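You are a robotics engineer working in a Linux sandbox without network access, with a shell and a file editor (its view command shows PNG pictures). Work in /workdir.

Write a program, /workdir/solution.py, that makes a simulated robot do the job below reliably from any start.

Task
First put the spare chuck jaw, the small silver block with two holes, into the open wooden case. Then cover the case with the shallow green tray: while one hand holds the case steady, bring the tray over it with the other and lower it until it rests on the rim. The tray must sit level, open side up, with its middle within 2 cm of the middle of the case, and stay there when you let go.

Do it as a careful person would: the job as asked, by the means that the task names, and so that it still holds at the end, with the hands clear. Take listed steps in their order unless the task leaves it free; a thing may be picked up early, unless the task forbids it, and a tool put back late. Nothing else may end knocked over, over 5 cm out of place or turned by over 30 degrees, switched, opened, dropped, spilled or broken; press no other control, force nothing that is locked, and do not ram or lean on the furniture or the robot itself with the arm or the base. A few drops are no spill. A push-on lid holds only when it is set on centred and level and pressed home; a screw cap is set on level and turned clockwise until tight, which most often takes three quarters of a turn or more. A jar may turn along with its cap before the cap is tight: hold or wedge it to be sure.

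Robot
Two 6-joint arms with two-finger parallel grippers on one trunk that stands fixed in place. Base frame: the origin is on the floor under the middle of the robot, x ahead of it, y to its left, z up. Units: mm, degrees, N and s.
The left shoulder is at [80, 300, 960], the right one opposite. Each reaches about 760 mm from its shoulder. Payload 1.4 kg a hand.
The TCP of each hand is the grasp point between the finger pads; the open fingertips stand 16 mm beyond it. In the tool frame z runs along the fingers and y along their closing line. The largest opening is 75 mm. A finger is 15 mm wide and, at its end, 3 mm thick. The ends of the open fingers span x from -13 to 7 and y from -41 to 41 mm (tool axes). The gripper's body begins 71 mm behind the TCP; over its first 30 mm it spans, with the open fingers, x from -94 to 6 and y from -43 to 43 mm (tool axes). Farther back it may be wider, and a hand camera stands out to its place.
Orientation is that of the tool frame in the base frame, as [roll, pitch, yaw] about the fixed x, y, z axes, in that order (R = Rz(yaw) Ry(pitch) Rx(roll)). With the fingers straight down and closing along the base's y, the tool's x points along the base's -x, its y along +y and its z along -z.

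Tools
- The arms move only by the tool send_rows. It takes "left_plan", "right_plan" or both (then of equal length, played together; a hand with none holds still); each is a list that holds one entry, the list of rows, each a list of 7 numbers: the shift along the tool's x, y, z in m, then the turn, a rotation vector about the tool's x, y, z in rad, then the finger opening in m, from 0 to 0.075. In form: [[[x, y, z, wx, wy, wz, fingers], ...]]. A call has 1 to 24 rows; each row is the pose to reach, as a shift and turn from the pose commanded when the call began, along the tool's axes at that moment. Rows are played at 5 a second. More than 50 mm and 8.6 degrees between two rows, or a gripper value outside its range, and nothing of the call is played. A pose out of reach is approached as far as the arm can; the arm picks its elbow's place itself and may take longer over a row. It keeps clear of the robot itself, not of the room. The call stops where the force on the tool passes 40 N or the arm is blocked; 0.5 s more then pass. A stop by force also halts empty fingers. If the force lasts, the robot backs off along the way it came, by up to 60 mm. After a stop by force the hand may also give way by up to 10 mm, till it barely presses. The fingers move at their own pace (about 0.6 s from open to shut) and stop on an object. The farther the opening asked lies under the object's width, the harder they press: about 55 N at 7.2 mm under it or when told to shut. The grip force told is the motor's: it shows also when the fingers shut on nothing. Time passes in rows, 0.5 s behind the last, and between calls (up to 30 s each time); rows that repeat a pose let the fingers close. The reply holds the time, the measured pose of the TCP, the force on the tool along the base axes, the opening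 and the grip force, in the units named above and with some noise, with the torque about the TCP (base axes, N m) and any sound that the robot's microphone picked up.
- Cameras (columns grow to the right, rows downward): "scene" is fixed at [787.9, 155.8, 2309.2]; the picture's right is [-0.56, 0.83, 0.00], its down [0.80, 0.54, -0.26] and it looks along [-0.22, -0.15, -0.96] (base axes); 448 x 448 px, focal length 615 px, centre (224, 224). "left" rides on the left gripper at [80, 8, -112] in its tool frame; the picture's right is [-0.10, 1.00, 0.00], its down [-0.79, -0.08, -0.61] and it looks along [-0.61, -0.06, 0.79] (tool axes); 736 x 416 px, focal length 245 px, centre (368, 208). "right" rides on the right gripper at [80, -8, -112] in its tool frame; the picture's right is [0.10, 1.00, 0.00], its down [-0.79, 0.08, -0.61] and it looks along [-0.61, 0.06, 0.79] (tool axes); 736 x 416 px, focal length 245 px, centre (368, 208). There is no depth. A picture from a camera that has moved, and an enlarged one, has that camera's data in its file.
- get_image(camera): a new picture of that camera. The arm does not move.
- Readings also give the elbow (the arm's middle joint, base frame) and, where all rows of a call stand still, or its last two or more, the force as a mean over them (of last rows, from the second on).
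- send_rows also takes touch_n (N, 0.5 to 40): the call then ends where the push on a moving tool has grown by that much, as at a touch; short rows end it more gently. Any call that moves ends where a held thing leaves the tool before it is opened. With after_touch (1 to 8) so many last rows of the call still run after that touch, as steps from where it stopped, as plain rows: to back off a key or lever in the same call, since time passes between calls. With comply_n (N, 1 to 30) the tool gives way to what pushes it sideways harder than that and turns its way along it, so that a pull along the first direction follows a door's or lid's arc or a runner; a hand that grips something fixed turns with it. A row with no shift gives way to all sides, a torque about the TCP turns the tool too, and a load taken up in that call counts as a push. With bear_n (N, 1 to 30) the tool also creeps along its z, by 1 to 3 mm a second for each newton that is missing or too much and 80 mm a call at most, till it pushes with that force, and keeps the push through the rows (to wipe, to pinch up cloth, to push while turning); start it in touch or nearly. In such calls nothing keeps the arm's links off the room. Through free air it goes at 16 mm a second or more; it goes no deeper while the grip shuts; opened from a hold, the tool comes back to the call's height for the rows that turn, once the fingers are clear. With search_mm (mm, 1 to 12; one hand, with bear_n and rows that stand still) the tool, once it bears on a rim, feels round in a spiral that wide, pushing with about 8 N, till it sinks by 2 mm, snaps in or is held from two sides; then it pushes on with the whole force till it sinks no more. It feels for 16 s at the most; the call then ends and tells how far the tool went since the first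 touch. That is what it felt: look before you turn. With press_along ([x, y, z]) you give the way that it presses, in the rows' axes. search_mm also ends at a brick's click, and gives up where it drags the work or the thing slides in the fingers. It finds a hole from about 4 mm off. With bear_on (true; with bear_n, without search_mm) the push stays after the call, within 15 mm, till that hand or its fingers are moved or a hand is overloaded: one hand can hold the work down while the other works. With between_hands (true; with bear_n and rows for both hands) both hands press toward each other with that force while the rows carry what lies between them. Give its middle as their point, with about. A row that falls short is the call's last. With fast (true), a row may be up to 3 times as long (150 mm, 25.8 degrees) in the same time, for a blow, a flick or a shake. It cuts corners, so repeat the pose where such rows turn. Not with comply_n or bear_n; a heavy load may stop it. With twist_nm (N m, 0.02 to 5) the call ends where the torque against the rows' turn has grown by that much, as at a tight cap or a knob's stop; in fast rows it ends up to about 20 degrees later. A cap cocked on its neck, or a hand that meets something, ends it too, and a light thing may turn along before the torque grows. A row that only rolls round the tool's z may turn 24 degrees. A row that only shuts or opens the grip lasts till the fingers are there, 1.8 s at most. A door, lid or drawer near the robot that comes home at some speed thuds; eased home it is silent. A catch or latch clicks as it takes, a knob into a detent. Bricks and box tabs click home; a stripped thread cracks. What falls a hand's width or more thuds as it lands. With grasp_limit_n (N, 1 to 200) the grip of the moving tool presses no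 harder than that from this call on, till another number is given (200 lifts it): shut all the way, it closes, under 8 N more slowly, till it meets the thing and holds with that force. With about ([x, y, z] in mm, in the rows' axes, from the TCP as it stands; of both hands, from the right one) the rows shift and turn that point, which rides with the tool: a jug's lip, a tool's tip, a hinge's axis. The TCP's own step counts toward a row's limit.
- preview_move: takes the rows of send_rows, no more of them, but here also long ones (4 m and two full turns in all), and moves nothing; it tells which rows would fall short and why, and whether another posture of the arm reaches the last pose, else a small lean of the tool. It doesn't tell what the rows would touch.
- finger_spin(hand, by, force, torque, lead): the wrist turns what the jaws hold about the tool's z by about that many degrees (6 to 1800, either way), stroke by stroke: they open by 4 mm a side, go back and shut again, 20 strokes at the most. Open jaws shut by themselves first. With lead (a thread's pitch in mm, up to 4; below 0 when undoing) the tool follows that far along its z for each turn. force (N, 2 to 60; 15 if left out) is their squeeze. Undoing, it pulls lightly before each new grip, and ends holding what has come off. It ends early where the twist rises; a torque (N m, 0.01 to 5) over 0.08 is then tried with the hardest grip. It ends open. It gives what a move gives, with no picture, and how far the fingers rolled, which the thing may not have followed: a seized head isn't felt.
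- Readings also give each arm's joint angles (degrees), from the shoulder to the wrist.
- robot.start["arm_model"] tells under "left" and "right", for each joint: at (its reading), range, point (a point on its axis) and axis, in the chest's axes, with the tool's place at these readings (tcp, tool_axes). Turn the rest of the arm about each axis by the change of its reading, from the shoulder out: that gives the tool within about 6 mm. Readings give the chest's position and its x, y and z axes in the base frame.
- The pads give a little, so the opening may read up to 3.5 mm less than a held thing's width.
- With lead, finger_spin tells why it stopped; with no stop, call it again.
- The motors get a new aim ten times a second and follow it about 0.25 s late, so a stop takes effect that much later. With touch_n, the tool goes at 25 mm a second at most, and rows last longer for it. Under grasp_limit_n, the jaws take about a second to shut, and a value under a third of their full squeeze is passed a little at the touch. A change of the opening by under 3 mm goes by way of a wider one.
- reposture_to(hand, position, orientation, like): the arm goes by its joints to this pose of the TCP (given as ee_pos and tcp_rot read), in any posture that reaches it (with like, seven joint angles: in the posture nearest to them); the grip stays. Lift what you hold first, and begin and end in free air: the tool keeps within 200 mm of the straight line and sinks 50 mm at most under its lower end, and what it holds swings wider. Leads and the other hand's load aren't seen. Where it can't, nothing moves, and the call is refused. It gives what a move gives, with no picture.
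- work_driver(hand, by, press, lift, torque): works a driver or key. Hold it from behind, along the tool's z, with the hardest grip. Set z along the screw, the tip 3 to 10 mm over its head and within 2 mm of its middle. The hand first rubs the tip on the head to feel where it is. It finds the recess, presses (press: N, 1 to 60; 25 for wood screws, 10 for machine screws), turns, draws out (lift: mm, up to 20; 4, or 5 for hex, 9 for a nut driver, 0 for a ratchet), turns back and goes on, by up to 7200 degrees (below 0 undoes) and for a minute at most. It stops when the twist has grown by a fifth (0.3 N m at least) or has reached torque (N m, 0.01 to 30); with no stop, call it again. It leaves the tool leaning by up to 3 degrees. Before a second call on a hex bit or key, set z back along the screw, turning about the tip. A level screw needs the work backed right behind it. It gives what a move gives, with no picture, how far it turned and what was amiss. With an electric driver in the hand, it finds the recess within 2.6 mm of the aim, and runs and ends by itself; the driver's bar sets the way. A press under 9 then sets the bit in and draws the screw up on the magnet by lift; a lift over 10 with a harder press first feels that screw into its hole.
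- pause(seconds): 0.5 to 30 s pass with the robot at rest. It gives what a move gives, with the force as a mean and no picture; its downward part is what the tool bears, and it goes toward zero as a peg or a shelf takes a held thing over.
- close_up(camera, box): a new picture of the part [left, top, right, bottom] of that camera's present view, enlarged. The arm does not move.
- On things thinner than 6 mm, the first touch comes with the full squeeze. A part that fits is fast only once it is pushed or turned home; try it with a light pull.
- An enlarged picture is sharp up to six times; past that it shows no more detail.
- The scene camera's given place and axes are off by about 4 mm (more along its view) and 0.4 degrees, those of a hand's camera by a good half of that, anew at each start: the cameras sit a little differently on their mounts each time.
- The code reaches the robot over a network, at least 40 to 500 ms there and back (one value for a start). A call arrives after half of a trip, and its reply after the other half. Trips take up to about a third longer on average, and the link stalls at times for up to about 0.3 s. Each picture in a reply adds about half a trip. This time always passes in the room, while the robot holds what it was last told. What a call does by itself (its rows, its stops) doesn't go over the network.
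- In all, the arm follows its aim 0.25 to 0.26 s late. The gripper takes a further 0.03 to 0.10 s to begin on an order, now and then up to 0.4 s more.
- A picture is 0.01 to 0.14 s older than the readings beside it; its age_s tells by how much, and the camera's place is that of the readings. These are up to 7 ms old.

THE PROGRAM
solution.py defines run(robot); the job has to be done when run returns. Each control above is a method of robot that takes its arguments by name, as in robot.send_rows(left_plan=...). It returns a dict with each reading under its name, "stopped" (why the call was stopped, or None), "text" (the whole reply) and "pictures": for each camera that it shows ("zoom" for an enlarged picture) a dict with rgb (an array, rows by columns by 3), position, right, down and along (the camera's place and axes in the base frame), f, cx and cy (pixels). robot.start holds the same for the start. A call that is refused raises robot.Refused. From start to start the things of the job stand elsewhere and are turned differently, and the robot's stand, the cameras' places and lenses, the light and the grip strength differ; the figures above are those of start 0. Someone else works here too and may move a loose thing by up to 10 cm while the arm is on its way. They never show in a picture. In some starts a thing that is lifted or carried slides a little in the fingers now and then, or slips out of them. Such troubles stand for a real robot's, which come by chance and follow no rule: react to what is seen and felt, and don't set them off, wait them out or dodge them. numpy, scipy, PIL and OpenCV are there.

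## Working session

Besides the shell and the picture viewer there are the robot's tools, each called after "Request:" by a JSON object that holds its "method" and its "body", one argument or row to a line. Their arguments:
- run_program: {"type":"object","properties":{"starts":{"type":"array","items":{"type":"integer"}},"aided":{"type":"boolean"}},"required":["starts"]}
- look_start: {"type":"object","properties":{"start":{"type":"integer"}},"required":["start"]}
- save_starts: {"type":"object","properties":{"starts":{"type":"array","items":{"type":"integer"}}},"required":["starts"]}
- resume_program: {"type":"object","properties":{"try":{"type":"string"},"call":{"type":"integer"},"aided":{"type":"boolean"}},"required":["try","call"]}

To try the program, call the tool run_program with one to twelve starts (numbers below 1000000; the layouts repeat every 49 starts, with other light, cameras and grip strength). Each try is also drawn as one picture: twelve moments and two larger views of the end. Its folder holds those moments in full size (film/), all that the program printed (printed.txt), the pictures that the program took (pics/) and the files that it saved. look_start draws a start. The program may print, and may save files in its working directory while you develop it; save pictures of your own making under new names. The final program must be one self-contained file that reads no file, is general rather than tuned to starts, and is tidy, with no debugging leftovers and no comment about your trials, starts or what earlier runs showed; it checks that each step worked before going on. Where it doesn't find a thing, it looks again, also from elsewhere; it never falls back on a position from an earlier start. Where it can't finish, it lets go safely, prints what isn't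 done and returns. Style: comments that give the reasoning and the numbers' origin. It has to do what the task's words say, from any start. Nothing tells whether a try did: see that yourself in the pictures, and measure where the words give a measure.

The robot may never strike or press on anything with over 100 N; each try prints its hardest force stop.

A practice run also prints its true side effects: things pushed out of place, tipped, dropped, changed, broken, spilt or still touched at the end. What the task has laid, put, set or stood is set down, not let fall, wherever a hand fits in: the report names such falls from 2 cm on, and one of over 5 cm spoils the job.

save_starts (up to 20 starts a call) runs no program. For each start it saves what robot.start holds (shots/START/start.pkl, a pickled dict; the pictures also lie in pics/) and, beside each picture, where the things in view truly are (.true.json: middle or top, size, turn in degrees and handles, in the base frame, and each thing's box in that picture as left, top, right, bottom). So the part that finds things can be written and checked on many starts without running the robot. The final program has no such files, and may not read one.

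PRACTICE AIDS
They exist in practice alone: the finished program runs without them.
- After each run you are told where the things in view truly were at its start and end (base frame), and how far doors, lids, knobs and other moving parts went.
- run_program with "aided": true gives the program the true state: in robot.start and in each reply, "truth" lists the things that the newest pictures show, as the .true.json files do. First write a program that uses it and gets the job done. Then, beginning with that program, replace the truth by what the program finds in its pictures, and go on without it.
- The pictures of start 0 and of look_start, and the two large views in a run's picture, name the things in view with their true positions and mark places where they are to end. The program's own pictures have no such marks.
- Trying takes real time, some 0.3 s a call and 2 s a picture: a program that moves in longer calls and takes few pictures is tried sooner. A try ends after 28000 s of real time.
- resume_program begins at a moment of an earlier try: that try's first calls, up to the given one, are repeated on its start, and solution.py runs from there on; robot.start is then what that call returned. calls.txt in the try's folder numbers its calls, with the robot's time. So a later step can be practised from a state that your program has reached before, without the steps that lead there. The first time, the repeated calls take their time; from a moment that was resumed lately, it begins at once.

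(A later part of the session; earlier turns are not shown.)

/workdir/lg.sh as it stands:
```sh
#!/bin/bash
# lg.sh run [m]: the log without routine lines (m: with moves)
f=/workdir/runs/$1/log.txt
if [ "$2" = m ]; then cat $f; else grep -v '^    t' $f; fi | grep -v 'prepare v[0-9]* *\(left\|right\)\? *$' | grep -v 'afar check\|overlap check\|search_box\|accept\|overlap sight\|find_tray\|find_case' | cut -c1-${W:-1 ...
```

```bash
cd /workdir; cat src/f_job.py
```

```text
# ---------------------------------------------------------------- the job

# Until the machines are found: nothing on the bench's front half is higher than the case.
UNKNOWN_ROOM = [RIM_LEVEL, ROBOT_BEAM, Block(standing((1560, 0), 0), (2000, 3000), 1300),
                Block(standing((300, -850), 0), (1200, 400), 1500)]
JAW_LOW, JAW_HIGH = np.array([230.0, -540.0]), np.array([760.0, 360.0])     # where the jaw is looked for
JAW_LIES = (JAW, JAW[[0, 2, 1]], JAW[[2, 1, 0]])    # its size upright or upside down, on a side, on an end
MIDWAY = (BENCH + RIM) / 2
CENTRED = 14.0         # of the 20 mm allowed between the middles, the rest is kept for the error of measuring
CLEAR_EDGES = 0.5      # the jaw's own edges score 0.6 and more, chance edges up to 0.45
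SLID = 11.0            # a third of the way that the fingers reach down the jaw or the tray's wall
ROUNDS = 18            # of a look and a step; three are enough when nothing goes wrong


def footprint(T, size, more=30.0):
    """Points all over a thing and a little round it."""
    return apply(T, combinations(*(np.linspace(-half - more, half + more, 6) for half in size[:2] / 2), (0, size[2])))


class Job:
    def __init__(self, robot):
        self.robot = robot
        self.troubles = (Setback, robot.Refused, ValueError)
        readings = dict(robot.start)
        self.hands = self.left, self.right = Hand(robot, "left", readings), Hand(robot, "right", readings)
        self.first_picture = robot.start["pictures"]["scene"]
        self.white = {name: View(picture).grey() for name, picture in robot.start["pictures"].items()}
        self.machines = None
        self.at = {}            # poses of what stands free, as the scene camera has them
        self.by_hand = set()    # names of what the scene camera has missed and a hand has found
        self.alarms = []        # poses from which a thing seemed to have been moved
        self.home = {}          # where the jaw and the tray were first taken from
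        self.sizes = {"jaw": JAW, "case": CASE, "tray": TRAY}
        self.jaw_handled = self.jaw_in = self.jaw_set_down = self.tray_laid = False

    def other(self, hand):
        return self.left if hand is self.right else self.right

    def blocks(self, *without):
        things = [solid(T, self.sizes[name]) for name, T in self.at.items() if name not in without]
        return (self.machines or UNKNOWN_ROOM) + things

    def hollow_blocks(self):
        """The same with the case as the walls that it is: a hand may be inside it."""
        return self.blocks("case") + ([walls_of(self.at["case"])] if "case" in self.at else [])

    # ---- going about

    def travel(self, hand, T):
        """Take a hand to T, crossing above the case's rim. The case may no longer be where it was seen,
        so it is looked at again before the hand goes any lower."""
        hand.aim, blocks = T, self.hollow_blocks()
        hand.rise(blocks)
        top = hand.overhead(T, blocks)
        hand.cross(top, blocks + [RIM_LEVEL], self.other(hand))
        if top is not T:
            hand.settle(top, 8)
            if self.other(hand).way_out is None:      # or else that hand holds the case
                self.check("case")
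            hand.move(T)

    def look_at(self, hand, point, like=None):
        """Take a hand's camera to where the things round a point show well: in a posture near that
        of the pose `like`, or else looking down steeply."""
        towards = np.degrees(np.arctan2(*(point - hand.base)[1::-1]))
        choices = combinations(towards + np.arange(-75, 76, 25), (10, 22, 34, 46), (300, 340))
        # The fingers hide least of what lies a little beyond their tips, 14 degrees off their direction.
        poses = np.array([pose(point, tool(yaw, lean)) @ pose(distance * np.array([0.25, 0, -0.97]) - [80, 0, -112])
                          for yaw, lean, distance in choices])
        balls, other = hand.balls(poses), self.other(hand)
        merit = grade(reach(hand, poses), clearance(balls, self.blocks()) / 55, clearance(balls, [RIM_LEVEL]) / OVER_RIM,
                      between(balls, other.balls(other.T)) / 90) * hand.trust(poses)
        cost = 3 * choices[:, 1] if like is None else np.linalg.norm(hand.joints(poses) - hand.joints(like), axis=1)
        self.travel(hand, poses[np.argmax(merit * np.exp(-cost / 600))])

    def park(self, points):
        """Fold the arms to where they hide the least of these points from the scene camera."""
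        for hand in self.hands:
            # A load is kept over the bench. Staying put is only a choice for a hand that is folded already.
            least_x = bench_edge(self.machines) + INBOARD - hand.base[0] if hand.load else -np.inf
            poses = [hand.T] * bool(gap(hand.T, pose(hand.base))[0] < 300)
            for swing in hand.side * np.array([45, 20, 70, 0, 88, -20]):
                radius = np.clip(least_x / np.cos(np.radians(swing)), 250, 800)
                poses.append(pose(hand.base + turn(UP, swing) @ [radius, 0, 80], tool(swing, 25)))
            poses, in_view = np.array(poses), []
            for T in poses:
                view = View(self.first_picture)
                view.hide(hand, T, 75, 15)
                in_view.append(view.covers(points) + 0.1 - gap(T, hand.T)[0] / 20000)
            merit = grade(reach(hand, poses), clearance(hand.balls(poses), self.blocks()) / 40) * hand.trust(poses)
            best = poses[np.argmax(merit * in_view)]
            if gap(best, hand.T)[0] > 20:
                self.travel(hand, best)

    def lift(self, hand, name, T):
        """Take the thing at pose T off the bench, then up to where it passes over the case. If it slides
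        or turns in the fingers on either stretch, it is stood back for a new grasp before it can fall out."""
        self.home.setdefault(name, self.at.pop(name))
        hand.take_up(name, self.sizes[name], T)
        grasp, low = inv(hand.load.pose), raised(hand.T, LIFT)
        for top in (low, hand.overhead(low, self.hollow_blocks())):
            hand.move(top)
            shows = self.measure_load(hand)
            change = difference(grasp, inv(hand.load.pose))
            if not shows or change[2] > SLID or np.linalg.norm(change[3:]) > 12:
                if top is not low:
                    hand.move(low)
                self.stand(hand, T)
                raise Setback(f"the {name} has slid in the fingers") if shows else hand.failure("does not see its load")

    def put_down(self, hand, spot=None):
        """Stand a hand's load on the bench: at this spot, or else near where it came from."""
        name, held = hand.load.name, inv(hand.load.pose)
        if spot is None:
            merit, spot = plan_spot(hand, held, hand.load.size, self.home[name], self.blocks())
            if merit <= 0:
                raise Setback(f"there is no room to put the {name} down")
        self.travel(hand, raised(spot @ held, LIFT))
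        self.stand(hand, spot)

    def stand(self, hand, spot):
        """Lower a hand's load to the spot under it and let go. It may hang 30 mm lower than known and still be held."""
        name, hand.way_out = hand.load.name, hand.T
        if hand.set_down(spot @ inv(hand.load.pose)) > 35:
            raise hand.failure(f"could not lower the {name} to the bench")
        self.at[name], hand.way_out = spot, backed(hand.T, STAND_OFF)
        hand.release(loose_opening(hand.load.size))

    # ---- looking

    def prepare(self, view, own=None):
        """Set a picture's white and mark the arms in it. A hand is where its own camera expects it."""
        view.white = self.white[own.name if own else "scene"]
        for hand in self.hands:
            view.hide(hand, hand.T, hand.width, 2 if hand is own else 8 if hand.calibration.sightings else 14)
            if hand.carries("jaw"):
                view.paint(apply(hand.carried, corners(hand.load.size)), 6, view.hidden)
        return view

    def scene_view(self, points=None):
        """A picture of the scene camera, enlarged to these points if any are given."""
        if points is None:
            return self.prepare(View(self.robot.get_image(camera="scene")["pictures"]["scene"]))
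        whole = View(self.first_picture)
        pixels = whole.project(points)[0]
        side = int(np.clip(np.ptp(pixels, axis=0).max(), whole.size.min() / 6, whole.size.min()))
        corner = np.clip((pixels.max(0) + pixels.min(0) - side) / 2, 0, whole.size - side).astype(int)
        box = [int(v) for v in (*corner, *(corner + side))]
        return self.prepare(View(self.robot.close_up(camera="scene", box=box)["pictures"]["zoom"]))

    def hand_view(self, hand):
        view = View(self.robot.get_image(camera=hand.name)["pictures"][hand.name])
        view.T = hand.T @ inv(hand.read) @ view.T
        return self.prepare(view, hand)

    def check(self, name):
        """Make sure that the case or the tray is still in its place, as far as the scene camera sees it."""
        if name in self.by_hand:
            return
        T, view = self.at[name], self.scene_view().of(name)
        fit = fit_from_afar(view, name, T, 14)
        stirred = fit.seen > 100 and gap(fit.T, T)[0] > 12
        # A shift by 35 mm leaves 0.7 of a shape's overlap with itself.
        if stirred or (view.covers(footprint(T, self.sizes[name], 0)) > 0.3 and overlap(view, name, T) < 0.7):
            # If it has twice been found in this same place after all, the picture misleads; a hand will tell.
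            self.alarms.append(T)
            if sum(gap(T, other)[0] < 8 for other in self.alarms) <= 2:
                raise Setback(f"the {name} has been moved")

    def sight(self, hand, name):
        """Check the case or the tray, then learn from how it shows in a hand's camera where that hand is.
        Of a tray that lies aslant the scene camera knows too little; then it is the hand that places it."""
        self.check(name)
        T, view = self.at[name], self.hand_view(hand)
        aslant = tilt(T) > 1
        if aslant:
            sigma, scope, limits = [25] * 3 + [8] * 3, 80, (90, 22)
        elif hand.calibration.sightings:
            sigma, scope, limits = [8, 8, 6, 2, 2, 2], 40, (22, 6)
        else:
            sigma, scope, limits = [15] * 3 + [5] * 3, 56, (40, 12)
        fit = fit_outline(view, name, T, sigma, hand.T[:3, 3], scope)
        too_far = np.greater(gap(T @ inv(fit.T) @ hand.T, hand.T), limits).any()
        if too_far or fit.share < 0.55 or fit.seen < 120 or overlap(view, name, fit.T) < 0.72:
            hand.calibration = Calibration(hand)      # the fault may lie in what it has learnt
            raise hand.failure(f"does not see the {name} where it should be")
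        if aslant:
            self.at[name] = fit.T
        else:
            hand.calibration.learn(hand.read, fit)

    def measure_load(self, hand):
        """Tell from a hand's camera how its load lies in the fingers; False if it does not show."""
        T, view = hand.carried, self.hand_view(hand)
        if hand.carries("tray"):
            # A droop and a slide look much alike from there, but it droops by a few degrees only and may slide far.
            fit = fit_outline(view, "tray", T, [8, 8, 20] + [2.5] * 3, hand.T[:3, 3], 80)
            shows, T = fit.share > 0.6, fit.T
        else:
            score, slide = fit_held_jaw(view, T, hand.load.size, hand.T)
            shows, T = score > CLEAR_EDGES, raised(T, -slide)
        if shows:
            hand.load = hand.load._replace(pose=inv(hand.T) @ T)
        return shows

    def calibrate(self, hand, name, like=None):
        self.look_at(hand, apply(self.at[name], self.sizes[name][2] / 2 * UP), like)
        self.sight(hand, name)

    # ---- finding the things; each finder notes the pose and tells whether it found one

    def find_machines(self, view):
        if self.machines is None and (axis := search_machines(view)) is not None:
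            self.machines = machine_blocks(axis)
        return self.machines is not None

    def find_case(self, view):
        """With the tray on it little of the case shows, so it is first looked for closely where it was."""
        def accept(view, fit):
            found = fit is not None and fit.share > 0.6 and fit.seen > 150 and overlap(view, "case", fit.T) > 0.7
            if found:
                self.at["case"] = standing(fit.T[:2, 3], heading(fit.T))
            return found

        if "tray" in self.home:
            close = self.scene_view(footprint(self.at["case"], CASE)).of("case")
            if accept(close, fit_from_afar(close, "case", self.at["case"])):
                return True
        view = view.of("case")
        return accept(view, search_box(view, "case"))

    def find_tray(self, view):
        """The tray stands on the bench. Once it has been lifted it may also lie on the rim or lean on something."""
        lifted = "tray" in self.home
        if (rough := search_box(view, "tray", MIDWAY if lifted else BENCH)) is None:
            return False
        close = self.scene_view(footprint(rough.T, TRAY, 40))
        fit = max((fit_level(close, rough.T, z) for z in (BENCH, RIM)[:1 + lifted]), key=lambda fit: fit.share)
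        # At the wrong height, or if the tray leans, no more than 0.6 of a level outline is found.
        if lifted and fit.share < 0.68 and tilt((free := fit_freely(close, rough.T)).T) > 7:
            fit = free
        if fit.share > 0.6:
            self.at["tray"] = fit.T
        return fit.share > 0.6

    def find_jaw(self, view, low=JAW_LOW, high=JAW_HIGH, enlarge=True):
        """Search a picture for the jaw; finds in a whole picture of the scene camera are tried in an enlarged one.
        Its sockets are a sure sign, but once it has been handled it may have fallen over."""
        finds = []
        for size, marked in [(JAW, True)] + [(size, False) for size in JAW_LIES if self.jaw_handled]:
            for score, T in search_jaw(view, low, high, size, marked):
                taken = clearance(as_balls(raised(T, 10)[None, :3, 3], 5), self.blocks()) < 0
                if score < 0.2 or taken or T[0, 3] < bench_edge(self.machines):
                    continue
                if enlarge:
                    close = self.scene_view(footprint(T, size, 60))
                    score, T = (search_jaw(close, T[:2, 3] - 25, T[:2, 3] + 25, size, marked, 1.0) or [(0, T)])[0]
                if score > 0.45:
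                    finds.append((score, T, size))
            if finds and marked:
                break
        if finds:
            _, self.at["jaw"], self.sizes["jaw"] = max(finds, key=lambda find: find[0])
        return bool(finds)

    def find_jaw_in_case(self, view):
        """The jaw's smallest face has 1280 mm2; half of that is taken as a sign of it."""
        self.jaw_in = self.jaw_in or (self.jaw_handled and foreign_area(view, self.at["case"]) > 640)
        return self.jaw_in

    def place_by_hand(self, hand, name, T):
        """Go and look from above for the case or the tray, which should be near the pose T."""
        self.look_at(hand, T[:3, 3])
        view = self.hand_view(hand).of(name)
        fit = fit_outline(view, name, T, [20] * 3 + [5] * 3, hand.T[:3, 3], 80)
        if fit.share < 0.6 or fit.seen < 120 or overlap(view, name, fit.T) < 0.7:
            return False
        self.at[name] = standing(fit.T[:2, 3], heading(fit.T), RIM if fit.T[2, 3] > MIDWAY else BENCH)
        if name == "case":
            self.find_jaw_in_case(view)
        return True

    def find_by_hand(self, name):
        """The scene camera cannot see behind walls, nor tell a thing from a bench that is just as bright.
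        So a hand learns its error from something that has been found, and searches its side of the bench."""
        box = name in ("case", "tray")
        hand, known = self.left if box else self.right, "tray" if name == "case" else "case"
        with contextlib.suppress(Setback):
            if known in self.at:
                self.calibrate(hand, known)
                if name == "jaw" and self.find_jaw_in_case(self.hand_view(hand)):
                    return True
        if box and name in self.at and self.place_by_hand(hand, name, self.at[name]):
            return True
        for xy in combinations((570.0, 400.0), hand.side * np.array([120, 340, -100])):
            self.look_at(hand, np.append(xy, BENCH))
            view = self.hand_view(hand)
            if box:
                rough = search_box(view.of(name), name)
                found = rough is not None and self.place_by_hand(hand, name, rough.T)
            elif name == "jaw":
                found = self.find_jaw(view, xy - 150, xy + 150, enlarge=False)
            else:
                found = self.find_machines(view)
            if found:
                return True
        return False

    def first_missing(self, view):
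        """Find the things in a picture of the scene camera; gives the name of the first that does not show."""
        finders = {"case": self.find_case, "tray": self.find_tray, "deburrer": self.find_machines}
        if missing := [name for name, find in finders.items() if name not in self.by_hand and not find(view)]:
            return missing[0]
        if self.jaw_in or "jaw" in self.by_hand or self.left.load or self.right.load:
            return None
        self.at.pop("jaw", None)
        in_case = "case" not in self.by_hand and self.find_jaw_in_case(view)
        return None if in_case or self.find_jaw(view) else "jaw"

    def look_from_afar(self):
        """Look with the arms out of the way; if a thing is missing, again with them off what they have hidden."""
        bench = combinations(np.linspace(280, 700, 8), np.linspace(-420, 680, 18), [BENCH + JAW[2]])
        points = np.vstack([bench] + [footprint(T, self.sizes[name]) for name, T in self.at.items()])
        for _ in range(3):
            self.park(points)
            view = self.scene_view()
            missing = self.first_missing(view)
            points = points[view.sample(view.hidden, view.project(points)[0]) > 0]
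            if missing is None or len(points) == 0:
                break
        return missing

    def survey(self):
        """Find all that is needed."""
        self.by_hand.clear()
        while missing := self.look_from_afar():
            if not self.find_by_hand(missing):
                raise Setback(f"the {missing} was not found")
            self.by_hand.add(missing)

    # ---- the jaw

    def sight_jaw(self, hand):
        """Find the jaw in the picture of a hand that is about to take it. That tells where the hand is, too."""
        jaw, size, before = self.at["jaw"], self.sizes["jaw"], hand.T
        self.check("case")
        score, seen = fit_jaw(self.hand_view(hand), jaw, size, (26, 26, 24), 8 * UP)
        if score < CLEAR_EDGES or gap(seen, jaw)[0] > 30:
            raise hand.failure("does not see the jaw where it was")
        middle = size[2] / 2 * UP
        hand.calibration.learn(hand.read, point_fit(apply(jaw, middle), apply(seen, middle), before[:3, 3]))
        seen = hand.T @ inv(before) @ seen
        return standing(seen[:2, 3], heading(seen))

    def take_jaw(self):
        """Pick the jaw up. If the case needs another grasp than its place allows, stand it elsewhere for that."""
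        size = self.sizes["jaw"]
        while True:
            merit, hand, grasp, opening, spot = plan_jaw(self.hands, self.at["jaw"], size, self.at["case"],
                                                         self.blocks("jaw", "case"))
            if merit <= 0:
                raise Setback("no hand can get at the jaw")
            if hand.calibration.sightings:
                break
            # What this teaches about the arm changes what it can reach, so the plan is made again.
            self.calibrate(hand, "case", self.at["jaw"] @ grasp)
        hand.opening = opening
        self.travel(hand, backed(self.at["jaw"] @ grasp, STAND_OFF))
        jaw = self.sight_jaw(hand)
        self.jaw_handled, self.jaw_set_down = True, False
        hand.grasp(jaw @ grasp, *JAW[1:])
        self.lift(hand, "jaw", hand.T @ inv(squared(inv(jaw) @ hand.T)))
        if spot is not None:
            self.put_down(hand, spot)

    def place_jaw(self, hand):
        """Stand the jaw on the case's floor. The next survey looks that it is there."""
        size, held = hand.load.size, inv(hand.load.pose)
        merit, place = plan_jaw_place(hand, held, size, self.at["case"], self.blocks("case"))
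        if merit <= 0:
            self.put_down(hand)
            raise Setback("the case cannot be reached with this grasp")
        above = over_rim(place @ held)
        self.travel(hand, above)
        self.sight(hand, "case")
        hand.settle(above, 6)
        hand.way_out = above
        self.measure_load(hand)
        # The jaw may yet slide down in the fingers, by up to 20 mm.
        if not -20 < hand.set_down(place @ inv(hand.load.pose)) < 25:
            raise hand.failure("did not feel the jaw come to rest on the case's floor")
        self.jaw_set_down = True
        hand.release(hand.width + 2 * JAW_LOOSE)

    def put_jaw_in(self):
        if "jaw" in self.at:
            self.take_jaw()
        for hand in self.hands:
            if hand.load:
                self.place_jaw(hand)

    # ---- the tray

    def take_tray(self, grasp):
        hand = self.left
        self.travel(hand, backed(self.at["tray"] @ grasp, STAND_OFF))
        self.sight(hand, "tray")
        hand.grasp(self.at["tray"] @ grasp, TRAY_WALL)
        self.lift(hand, "tray", self.at["tray"])

    def tray_error(self):
        """How far to the side the scene camera has the carried tray from where the hand thinks it is."""
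        tray = self.left.carried
        fit = fit_from_afar(self.scene_view(footprint(tray, TRAY, 40)), "tray", tray)
        return (fit.T - tray)[:3, 3] * (fit.share > 0.6 and fit.seen > 150)

    def move_tray(self, plan):
        """Stand the tray on the bench: off the case after a failed try, or turned for a better grasp."""
        if plan.merit <= 0:
            raise Setback("the left hand cannot get at the tray")
        self.left.opening = TRAY_OPEN
        self.calibrate(self.left, "tray", self.at["tray"] @ plan.grasp)
        self.take_tray(plan.grasp)
        self.put_down(self.left, plan.goal)

    def lay_tray(self, goal):
        """Bring the tray over the case and lower it until it rests on the rim, level and in the middle."""
        hand = self.left

        def hand_for(tray):
            hand.aim = tray @ inv(hand.load.pose)
            if reach(hand, hand.aim) < 0.2:
                raise hand.failure("does not reach over the case with the tray as it lies in the fingers")
            return hand.aim

        def measure():
            if not self.measure_load(hand):
                raise Setback("the tray does not show in the hand as it should")
            return self.tray_error()

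        away = goal[:3, 1] * np.sign(goal[:3, 1] @ (goal[:3, 3] - self.right.T[:3, 3]))
        self.travel(hand, hand_for(shifted(goal, OVER_RIM * UP + ASIDE * away)))
        goal = shifted(goal, 3 * away)
        for _ in range(3):
            T = hand_for(shifted(goal, -measure()))
            hand.way_out = raised(T, OVER_RIM)
            hand.settle(raised(T, 18), 4)
            height = hand.set_down(T)
            error = measure()
            miss = np.linalg.norm(((hand.carried - goal)[:3, 3] + error)[:2])
            if abs(height) < 14 and miss < 8 and tilt(hand.carried) < 5:
                self.at["tray"], self.tray_laid, hand.way_out = goal, True, backed(hand.T, STAND_OFF)
                return
            hand.move(raised(hand.T, OVER_RIM))
        raise hand.failure("did not get the tray to rest in the middle of the rim")

    def plan_cover(self):
        plan = plan_cover(self.left, self.right, self.at["tray"], self.at["case"], self.machines)
        if plan.merit <= 0:
            raise Setback("the hands cannot reach both the case and the tray")
        return plan

    def cover_case(self):
        left, right, case = self.left, self.right, self.at["case"]
        left.opening, right.opening = TRAY_OPEN, CASE_OPEN
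        plan = self.plan_cover()
        if plan.hold is not None:
            if not right.calibration.sightings:
                self.calibrate(right, "case", case @ plan.hold)
            self.calibrate(left, "case", plan.goal @ plan.grasp)
            self.calibrate(left, "tray", self.at["tray"] @ plan.grasp)
            plan = self.plan_cover()      # again, with the errors of the arms known
        if plan.hold is None:
            self.move_tray(plan)
            return
        self.travel(right, backed(case @ plan.hold, STAND_OFF))
        self.sight(right, "case")
        # A hard pinch would tip the case to suit the fingers; 20 N on two pads is well over its weight.
        right.grasp(case @ plan.hold, CASE_WALL, force=20)
        self.take_tray(plan.grasp)
        self.lay_tray(plan.goal)
        left.release(TRAY_OPEN)
        right.release(CASE_LOOSE)

    # ---- the whole

    def get_clear(self):
        """After a setback the hands let go and leave close quarters. The jaw may stay in hand, the tray not."""
        for hand in self.hands:
            if hand.opening == 0 and not hand.load:
                hand.release(hand.width + 14)
            hand.back_out()
        if self.left.carries("tray"):
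            self.measure_load(self.left)
            self.find_case(self.scene_view())
            self.put_down(self.left)

    def next_step(self):
        """Look, and do what is next. True when nothing is left to do."""
        self.get_clear()
        self.survey()
        tray = self.at["tray"]
        offset = np.linalg.norm((tray - self.at["case"])[:2, 3])
        if self.tray_laid and tray[2, 3] == RIM and offset < CENTRED:
            print(f"Done: the jaw is in the case and the tray rests on the rim, {offset:.0f} mm from the middle.")
            if not self.jaw_set_down:
                print("Not as asked: the jaw slipped and fell into the case instead of being set down.")
            return True
        self.tray_laid = False
        if not self.jaw_in:
            self.put_jaw_in()
        elif tray[2, 3] != BENCH:
            self.move_tray(plan_tray_move(self.left, tray, self.home.get("tray", tray), self.blocks("tray")))
        else:
            self.cover_case()
        return False

    def give_up(self):
        """Stand down what the hands hold, on the bench or else on whatever is under it, and say what is not done."""
        for hand in self.hands:
            with contextlib.suppress(*self.troubles):
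                self.get_clear()
                if hand.load:
                    self.put_down(hand)
            with contextlib.suppress(*self.troubles):
                if hand.load:
                    hand.set_down(raised(hand.T, BENCH - hand.carried[2, 3]))
                    hand.way_out = backed(hand.T, STAND_OFF)
                    hand.release(hand.width + 14)
                hand.rise(self.blocks())
        if not self.jaw_in:
            print("Not done: the jaw is not in the case, and the case is not covered.")
        else:
            print("Not done: the jaw is in the case, but the tray was not seen to rest in the middle of the rim.")


def run(robot):
    job = Job(robot)
    for _ in range(ROUNDS):
        try:
            if job.next_step():
                return
        except job.troubles as setback:
            print(f"Setback: {setback}.")
    job.give_up()
```

```bash
cd /workdir; W=190 ./lg.sh 036_start1067 | tail -60; cat dbg/x_blind.py; ls runs/036_start1067 | head -20
```

```text
  cross left slack 22
  cross left slack 13
  fit_outline case share 0.61 seen 388 diff [-2.  -0.5 -3.7  0.3  0.6 -0. ] tilt 0.7
  learn left [ 1.   5.1 -1.7 -1.8  1.8  2. ]
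  cross left slack 42
  cross left slack 51
  cross left slack 11
  cross left slack 15
  cross left slack 13
  cross left slack 18
Setback: the tray was not found.
  cross left slack 22
  cross left slack 13
  fit_outline case share 0.64 seen 396 diff [-1.1 -1.2 -2.6  0.2  0.3 -0. ] tilt 0.4
  learn left [ 1.   5.2 -1.5 -1.8  1.8  2. ]
  cross left slack 42
  cross left slack 51
  cross left slack 11
  cross left slack 15
  cross left slack 13
  cross left slack 18
Setback: the tray was not found.
  cross left slack 22
  cross left slack 13
  fit_outline case share 0.58 seen 360 diff [ 0.5  0.4  0.4  0.4 -0.4 -0.1] tilt 0.6
  learn left [ 1.   5.2 -1.5 -1.9  1.8  2. ]
  cross left slack 42
  cross left slack 51
  cross left slack 11
  cross left slack 15
  cross left slack 13
  cross left slack 18
Setback: the tray was not found.
  cross left slack 22
  cross left slack 13
  fit_outline case share 0.54 seen 332 diff [ 0.5  0.2  0.4  0.3 -0.4 -0.1] tilt 0.5
  cross left slack 42
  cross left slack 51
  cross left slack 11
  cross left slack 14
  cross left slack 14
  fit_outline tray share 0.97 seen 560 diff [-22.7  -0.1  -2.    2.9   0.4   0.4] tilt 3.0
  overlap place_by_hand tray 1.00
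  cross left slack 22
  cross right slack 36
  fit_outline case share 0.96 seen 732 diff [-4.1  6.1  2.4  2.5  0.7 -1.6] tilt 2.6
  learn right [ 2.9 -0.5 -1.8 -2.2 -0.7  1.7]
  cross right slack 42
  cross right slack 22
  search_jaw [78. 32. 40.] True 0.60 [465. -80. 800.] 90; 0.21 [640. 282. 800.] 75; 0.19 [657. 127. 800.] 0 cpu 2.2
  search_jaw [78. 32. 40.] True 0.90 [465. -81. 800.] 90
  survey case [418. 104. 800.] 81 | tray [382. 547. 800.] 88 | jaw [465. -81. 800.] 90 in False cpu 9.9
  plan_jaw 0.97 right lean 28 skew [0. 0.] x 0 op 58.0 spot None cpu 2.8
  cross right slack 22
  fit_jaw 0.79 diff [-5.1  0.2  0.5  0. ]
  learn right [ 6.2 -0.1 -3.1 -0.7 -1.4  2.1]
  prepare v171 right truth [453.0, -88.0, 843.0] yaw 89.0 tilt 3 | est [456. -85. 844.] yaw 90 tilt 2.8
  fit_held_jaw 0.75 slide 3.3
Setback: the jaw has slipped out of the right hand.
Not done: the jaw is not in the case, and the case is not covered.
Job.find_tray = lambda self, view: False
_fm = Job.find_machines
Job.find_machines = lambda self, view: _fm(self, view) if view.T[2, 3] < 1400 else self.machines is not None
calls.txt
film
film.png
log.txt
pics
printed.txt
solution.py
v01.pkl
v02.pkl
v03.pkl
v04.pkl
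v05.pkl
v06.pkl
v07.pkl
v08.pkl
v09.pkl
v10.pkl
v100.pkl
v101.pkl
v102.pkl
```

```bash
cd /workdir; cat src/e_hand.py; cat src/d_calib.py
```

```text
# ---------------------------------------------------------------- moving a hand

class Setback(Exception):
    """A step did not work out. The hands let go safely and the job goes on from a new look."""


# The most that a row moves, in mm and degrees; rows are played at five a second.
BRISK, STEADY, GENTLE = (36.0, 7.0), (20.0, 4.5), (5.0, 2.0)
KEEP_OFF = 28.0        # clearance wanted on the way: the arm trails its aim and cuts corners
HANG = 0.08            # further room under a load, as a share of its length: it may swing down by 5 degrees
LAG = (50.0, 12.0)     # friction and sag leave a hand up to 35 mm and 8 degrees from its aim; more is an obstacle

# What a hand carries: its name, its size, its pose in the tool frame, and the opening when it was taken up.
Load = collections.namedtuple("Load", "name size pose width")


def paced(curve, pace):
    """Poses along curve(0 ... 1), evenly spaced for the pace but for a soft start and end."""
    knots = np.linspace(0, 1, 13)
    poses = [curve(t) for t in knots]
    rows = np.cumsum([0] + [max(np.array(gap(a, b)) / pace) + 1e-6 for a, b in zip(poses, poses[1:])])
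    steps = np.ones(int(rows[-1] * 1.05 + 2))
    steps[[0, -1]] = 0.5
    return np.array([curve(t) for t in np.interp(np.cumsum(steps) / steps.sum() * rows[-1], rows, knots)])


def straight(A, B, pace):
    return paced(lambda t: blend(A, B, t), pace)


def joint_ways(arm, A, B, pace):
    """Ways from A to B along which the joints move evenly, so that they are in reach throughout: directly,
    then by way of postures with the arm lifted and drawn in more and more. A way is a list of legs."""
    a, b = arm.joints(A), arm.joints(B)
    lifts = [np.array([0, -up, bend, 0, 0, 0]) for up, bend in
             ((0, 0), (7, 0), (12, 10), (14, 0), (22, 12), (20, 24), (24, 0), (34, 24))]

    @functools.lru_cache(None)
    def leg(start, end):
        return paced(lambda t: arm.tool_pose((1 - t) * np.array(start) + t * np.array(end)), pace)

    for i, j in sorted(itertools.product(range(len(lifts)), repeat=2), key=lambda ij: sum(ij) + max(ij)):
        stops = [tuple(q) for q in (a, a + lifts[i], b + lifts[j], b)]
        yield [leg(start, end) for start, end in zip(stops, stops[1:]) if start != end]


def level_ways(arm, A, B, pace):
    """Ways from A to B that keep a load level. The wrist swings round the shoulder: evenly, then in arcs that
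    rise or bend in or out, and with the load's turn made early or late."""
    ends = np.array([apply(T, WRIST_CENTRE) - arm.base for T in (A, B)])
    swings, radii = np.degrees(np.arctan2(ends[:, 1], ends[:, 0])), np.hypot(ends[:, 0], ends[:, 1])
    # The load turns the way round that the wrist's roll can follow, which may be the long way.
    R, change = B[:3, :3] @ A[:3, :3].T, arm.joints(B) - arm.joints(A)
    degrees = np.degrees(np.arctan2(R[1, 0] - R[0, 1], R[0, 0] + R[1, 1]))
    degrees += 360 * round((change[0] - change[5] - degrees) / 360)
    unturned = pose(B[:3, 3], turn(UP, -degrees) @ B[:3, :3])

    def curve(bend, early, rise, t):
        arc = 4 * t * (1 - t)
        R = turn(UP, degrees * (t + early * arc / 4)) @ blend(A, unturned, t)[:3, :3]
        wrist = turn(UP, swings @ (1 - t, t)) @ [radii @ (1 - t, t) + bend * arc, 0, ends[:, 2] @ (1 - t, t) + rise * arc]
        return pose(arm.base + wrist - R @ WRIST_CENTRE, R)

    for shape in itertools.product((0, -50, 50, -100, -150), (0, 0.9, -0.9), (10, 50, 110)):
        yield [paced(functools.partial(curve, *shape), pace)]


class Hand(Arm):
    """One arm of the robot. Poses given to it and by it are true ones, as far as its calibration knows."""

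    def __init__(self, robot, name, readings):
        super().__init__(name)
        self.robot, self.readings = robot, readings
        self.calibration = Calibration(self)
        self.opening = 75.0     # as ordered
        self.load = None
        self.aim = self.T       # the pose that it last set out for
        self.way_out = None     # while it is in close quarters: a pose in the clear, straight from here

    @property
    def read(self):
        R = Rotation.from_euler("xyz", self.readings[self.name + "_tcp_rot"], degrees=True).as_matrix()
        return pose(self.readings[self.name + "_ee_pos"], R)

    @property
    def T(self):
        return self.calibration.true(self.read)

    @property
    def width(self):
        return max(0.0, float(self.readings[self.name + "_grip_width"]))

    @property
    def carried(self):
        """The load's pose."""
        return self.T @ self.load.pose

    def carries(self, name):
        return self.load is not None and self.load.name == name

    def balls(self, T):
        """Arm, hand and load with the hand at T; the load as low as it may hang."""
        body = self.body(T, max(self.width, self.opening))
        if self.load is None:
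            return body
        load = raised(T @ self.load.pose, -HANG * self.load.size[0])
        return np.concatenate([body, placed(load, box_balls(self.load.size))], -2)

    def inboard(self, T, blocks):
        return inboard(T @ self.load.pose, blocks) if self.load else np.ones(T.shape[:-2])

    def failure(self, what):
        """A Setback that lies with this hand's pose, so the next plan will rather have another."""
        self.doubts.append(self.aim)
        return Setback(f"the {self.name} hand {what}")

    def play(self, poses, **options):
        """Go through poses; tells why the robot stopped, if it did. Rows count from where the hand was told
        to be, which it trails by some mm. Counting them from the reading makes up for that."""
        reads = [self.read] + [self.calibration.reading(T) for T in poses]
        for k in range(0, len(poses), 24):
            steps = [inv(reads[k]) @ read for read in reads[k + 1:k + 25]]
            rows = [[*(S[:3, 3] / 1000), *np.radians(rotvec(S[:3, :3])), self.opening / 1000] for S in steps]
            reply = self.robot.send_rows(**{self.name + "_plan": [np.round(rows, 5).tolist()]}, **options)
            self.readings.update(reply)
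            if self.load and self.width < 0.5 * self.load.width:
                # What has fallen may lie round the fingers, so they leave straight up.
                self.way_out = raised(self.T if self.way_out is None else self.way_out, STAND_OFF)
                lost, self.load = self.load, None
                raise Setback(f"the {lost.name} has slipped out of the {self.name} hand")
            if reply["stopped"]:
                return reply["stopped"]
        return None

    def follow(self, poses):
        """Go through poses in free air. The soft arm yields to an obstacle long before the force stops it,
        and would go on pushing; so the aim is then drawn back to a little behind the hand."""
        if stopped := self.play(poses):
            raise self.failure(f"was stopped ({stopped})")
        if np.greater(gap(self.T, poses[-1]), LAG).any():
            self.play(straight(self.T, blend(poses[-1], self.T, 2.2), STEADY))
            raise self.failure("was held back on its way")

    def move(self, T):
        self.follow(straight(self.T, T, STEADY))

    def settle(self, T, within):
        """Take out what friction and sag leave of a move."""
        for _ in range(4):
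            distance, angle = gap(self.T, T)
            if distance < within and angle < within / 2:
                break
            self.move(T)

    def fingers(self, opening, **options):
        self.opening = opening
        self.play([self.T], **options)

    def overhead(self, T, blocks):
        """The pose above T at which hand and load would pass over the case;
        drawn in if the arm is too short, or farther out if the load would be near the bench's edge."""
        balls = self.balls(T)
        rise = RIM + OVER_RIM - (balls[:, 2] - balls[:, 3]).min()
        if rise < OVER_RIM / 2:
            return T
        backs = np.array([0, 25, 50, 80, 120, -25, -50, -75])
        tops = np.array([shifted(T, rise * UP + back * self.inward(T)) for back in backs])
        free = clearance(self.balls(np.linspace(T, tops, 7)[1:]), blocks).min(0)
        free /= np.clip(clearance(balls, blocks), 5, KEEP_OFF)
        merit = grade(reach(self, tops), free, self.inboard(tops, blocks)) - abs(backs) / 1000
        return tops[merit.argmax()]

    def rise(self, blocks):
        """Get out from among the things."""
        here = self.T
        if (top := self.overhead(here, blocks)) is not here:
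            self.move(top)

    def cross(self, T, blocks, other):
        """Go to T by the first way that keeps off the blocks and the other arm, or else by the best."""
        start, neighbour = self.T, other.balls(other.T)
        pace = STEADY if self.load or gap(start, T)[0] < 120 else BRISK
        ways = joint_ways(self, start, T, pace)
        if self.carries("tray"):
            ways = itertools.chain(level_ways(self, start, T, pace), ways)

        def margins(poses):
            balls = self.balls(poses)
            spaces = [block.distance(balls).min(-1) for block in blocks]
            spaces.append(between(self.body(poses, self.width), neighbour) - 15)
            if self.load:
                spaces.append(box_distance(poses @ self.load.pose, self.load.size, neighbour))
            shares = [1.5 * reach(self, poses), self.inboard(poses, blocks)]
            return np.stack(spaces + [share * KEEP_OFF for share in shares], -1)

        ends = np.array([start, T])
        at_ends = margins(ends)
        least, best = KEEP_OFF - 8, None
        for legs in ways:
            poses = np.concatenate(legs or [ends])
            # Close to an end no more can be asked for than there is at that end.
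            from_ends = np.linalg.norm(poses[:, None, :3, 3] - ends[:, :3, 3], axis=-1)
            wanted = np.minimum((at_ends + 0.15 * from_ends[..., None] - 5).min(1), KEEP_OFF)
            lack = (wanted - margins(poses)).max()
            if lack < least - 2:
                least, best = lack, legs
            if least < 3:
                break
        if best is None:
            raise self.failure("found no free way")
        for leg in best:
            self.follow(leg)

    def approach(self, T):
        """Go to T slowly, in steps that each aim back at the straight line; tells how many mm short of T
        something resisted. Friction hides a light touch in the force, but the soft arm (about 0.5 N a mm)
        shows it by falling behind. Getting under way against friction takes up to 20 mm by itself."""
        way = unit(T[:3, 3] - self.T[:3, 3])
        left = (T[:3, 3] - self.T[:3, 3]) @ way
        behind, wound, limit = 0.0, 0.0, 28.0
        while left > 3 and behind < limit:
            step = min(left, 12.0)
            stopped = self.play(straight(self.T, shifted(T, (step - left) * way), GENTLE), touch_n=20)
            before, left = left, (T[:3, 3] - self.T[:3, 3]) @ way
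            missed = step - (before - left)
            if missed < 0.3 * step:
                behind, wound, limit = 0.0, 0.0, 15.0
            else:
                behind, wound = behind + missed, 0.0 if stopped else wound + missed
        if left > 3 and wound:
            # Ease the push, or the hand would spring forward as it opens. More than half would lift the load again.
            self.play(straight(self.T, shifted(self.T, -0.5 * wound * way), STEADY))
        return left

    def grasp(self, T, *widths, force=200):
        """Come from the stand-off to T and shut the fingers on something that has one of these widths."""
        self.way_out = backed(T, STAND_OFF)
        self.settle(self.way_out, 6)
        if self.approach(T) > 8:
            raise self.failure("met something on its way in")
        self.settle(T, 3.5)
        self.fingers(0.0, grasp_limit_n=force)
        # The pads give, so the opening may read up to 3.5 mm less than the width.
        if not any(max(1.0, width - 4.5) < self.width < width + 3 for width in widths):
            raise self.failure(f"shut to {self.width:.0f} mm instead of {widths[0]:.0f}")

    def take_up(self, name, size, T):
        """From now on the thing at pose T, which the fingers have shut on, goes with the hand."""
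        self.load, self.way_out = Load(name, size, inv(self.T) @ T, self.width), None

    def set_down(self, T):
        """Lower the load, which should come to rest with the hand at T. Tells how far above T it did."""
        return self.approach(raised(T, -28)) - 28

    def back_out(self):
        """Leave close quarters by the way out, slowly at first."""
        if self.way_out is not None:
            way_out, self.way_out = self.way_out, None
            self.approach(blend(self.T, way_out, 30 / max(gap(self.T, way_out)[0], 30)))
            self.move(way_out)

    def release(self, opening):
        self.load = None
        self.fingers(min(opening, 75.0))
        self.back_out()


# ---------------------------------------------------------------- where a hand truly is

class Calibration:
    """Learns how far a hand is from where its motors say, from what its camera sees of things that the scene
    camera has placed. The error is taken as a Gaussian process: an offset of each joint and of the scene
    camera, which carry over to all postures, and a rest that only holds for postures nearby."""

    JOINTS = np.array([1.5, 1.5, 2.0, 2.0, 2.5, 3.5])      # standard deviations, degrees
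    SCENE = np.array([7.0, 7.0, 0.0, 0.0, 0.0, 0.5])       # these as three shifts and three turns
    REST, NEARBY = np.array([3.0, 3.0, 3.0, 1.0, 1.0, 1.0]), 35.0
    NOISE = np.array([1.5, 1.5, 1.5, 0.6, 0.6, 0.6])       # of one sighting, however sharp its picture

    def __init__(self, arm):
        self.arm, self.sightings, self.weights = arm, [], []

    def posture(self, read):
        """The joint angles, and how the hand's pose answers to each offset."""
        q = self.arm.joints(read)
        T = self.arm.tool_pose(q)
        slopes = [difference(T, self.arm.tool_pose(q + 0.1 * e)) / 0.1 for e in np.diag(self.JOINTS)]
        return q, np.hstack([np.transpose(slopes), np.diag(self.SCENE)])

    def covariance(self, a, b):
        near = np.exp(-0.5 * ((a[0] - b[0]) ** 2).sum() / self.NEARBY ** 2)
        return a[1] @ b[1].T + near * np.diag(self.REST ** 2)

    def error(self, read):
        here = self.posture(read)
        return sum((self.covariance(here, there) @ w for (there, _, _), w in zip(self.sightings, self.weights)),
                   np.zeros(6))

    def true(self, read):
        return moved(read, self.error(read), read[:3, 3])

    def reading(self, T):
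        """What the motors will read when the hand is truly at T."""
        read = T
        for _ in range(2):
            read = moved(T, -self.error(read), T[:3, 3])
        return read

    def learn(self, read, fit):
        """Take in a fit that began at the thing's known pose, with the hand taken to be at true(read).
        The thing seems to have moved one way by as much as the hand is out the other way."""
        blur = np.linalg.inv(np.eye(6) + fit.weight @ np.diag(self.NOISE ** 2))
        self.sightings.append((self.posture(read), blur @ fit.weight, blur @ (fit.weight @ self.error(read) - fit.pull)))
        postures, weights, pulls = zip(*self.sightings)
        system = np.block([[weight @ self.covariance(a, b) for b in postures] for a, weight in zip(postures, weights)])
        self.weights = np.linalg.solve(np.eye(len(system)) + system, np.concatenate(pulls)).reshape(-1, 6)
        offsets = sum(slopes.T @ w for (_, slopes), w in zip(postures, self.weights))
        self.arm.offsets, self.arm.shift = offsets[:6] * self.JOINTS, offsets[6:9] * self.SCENE[:3]
```

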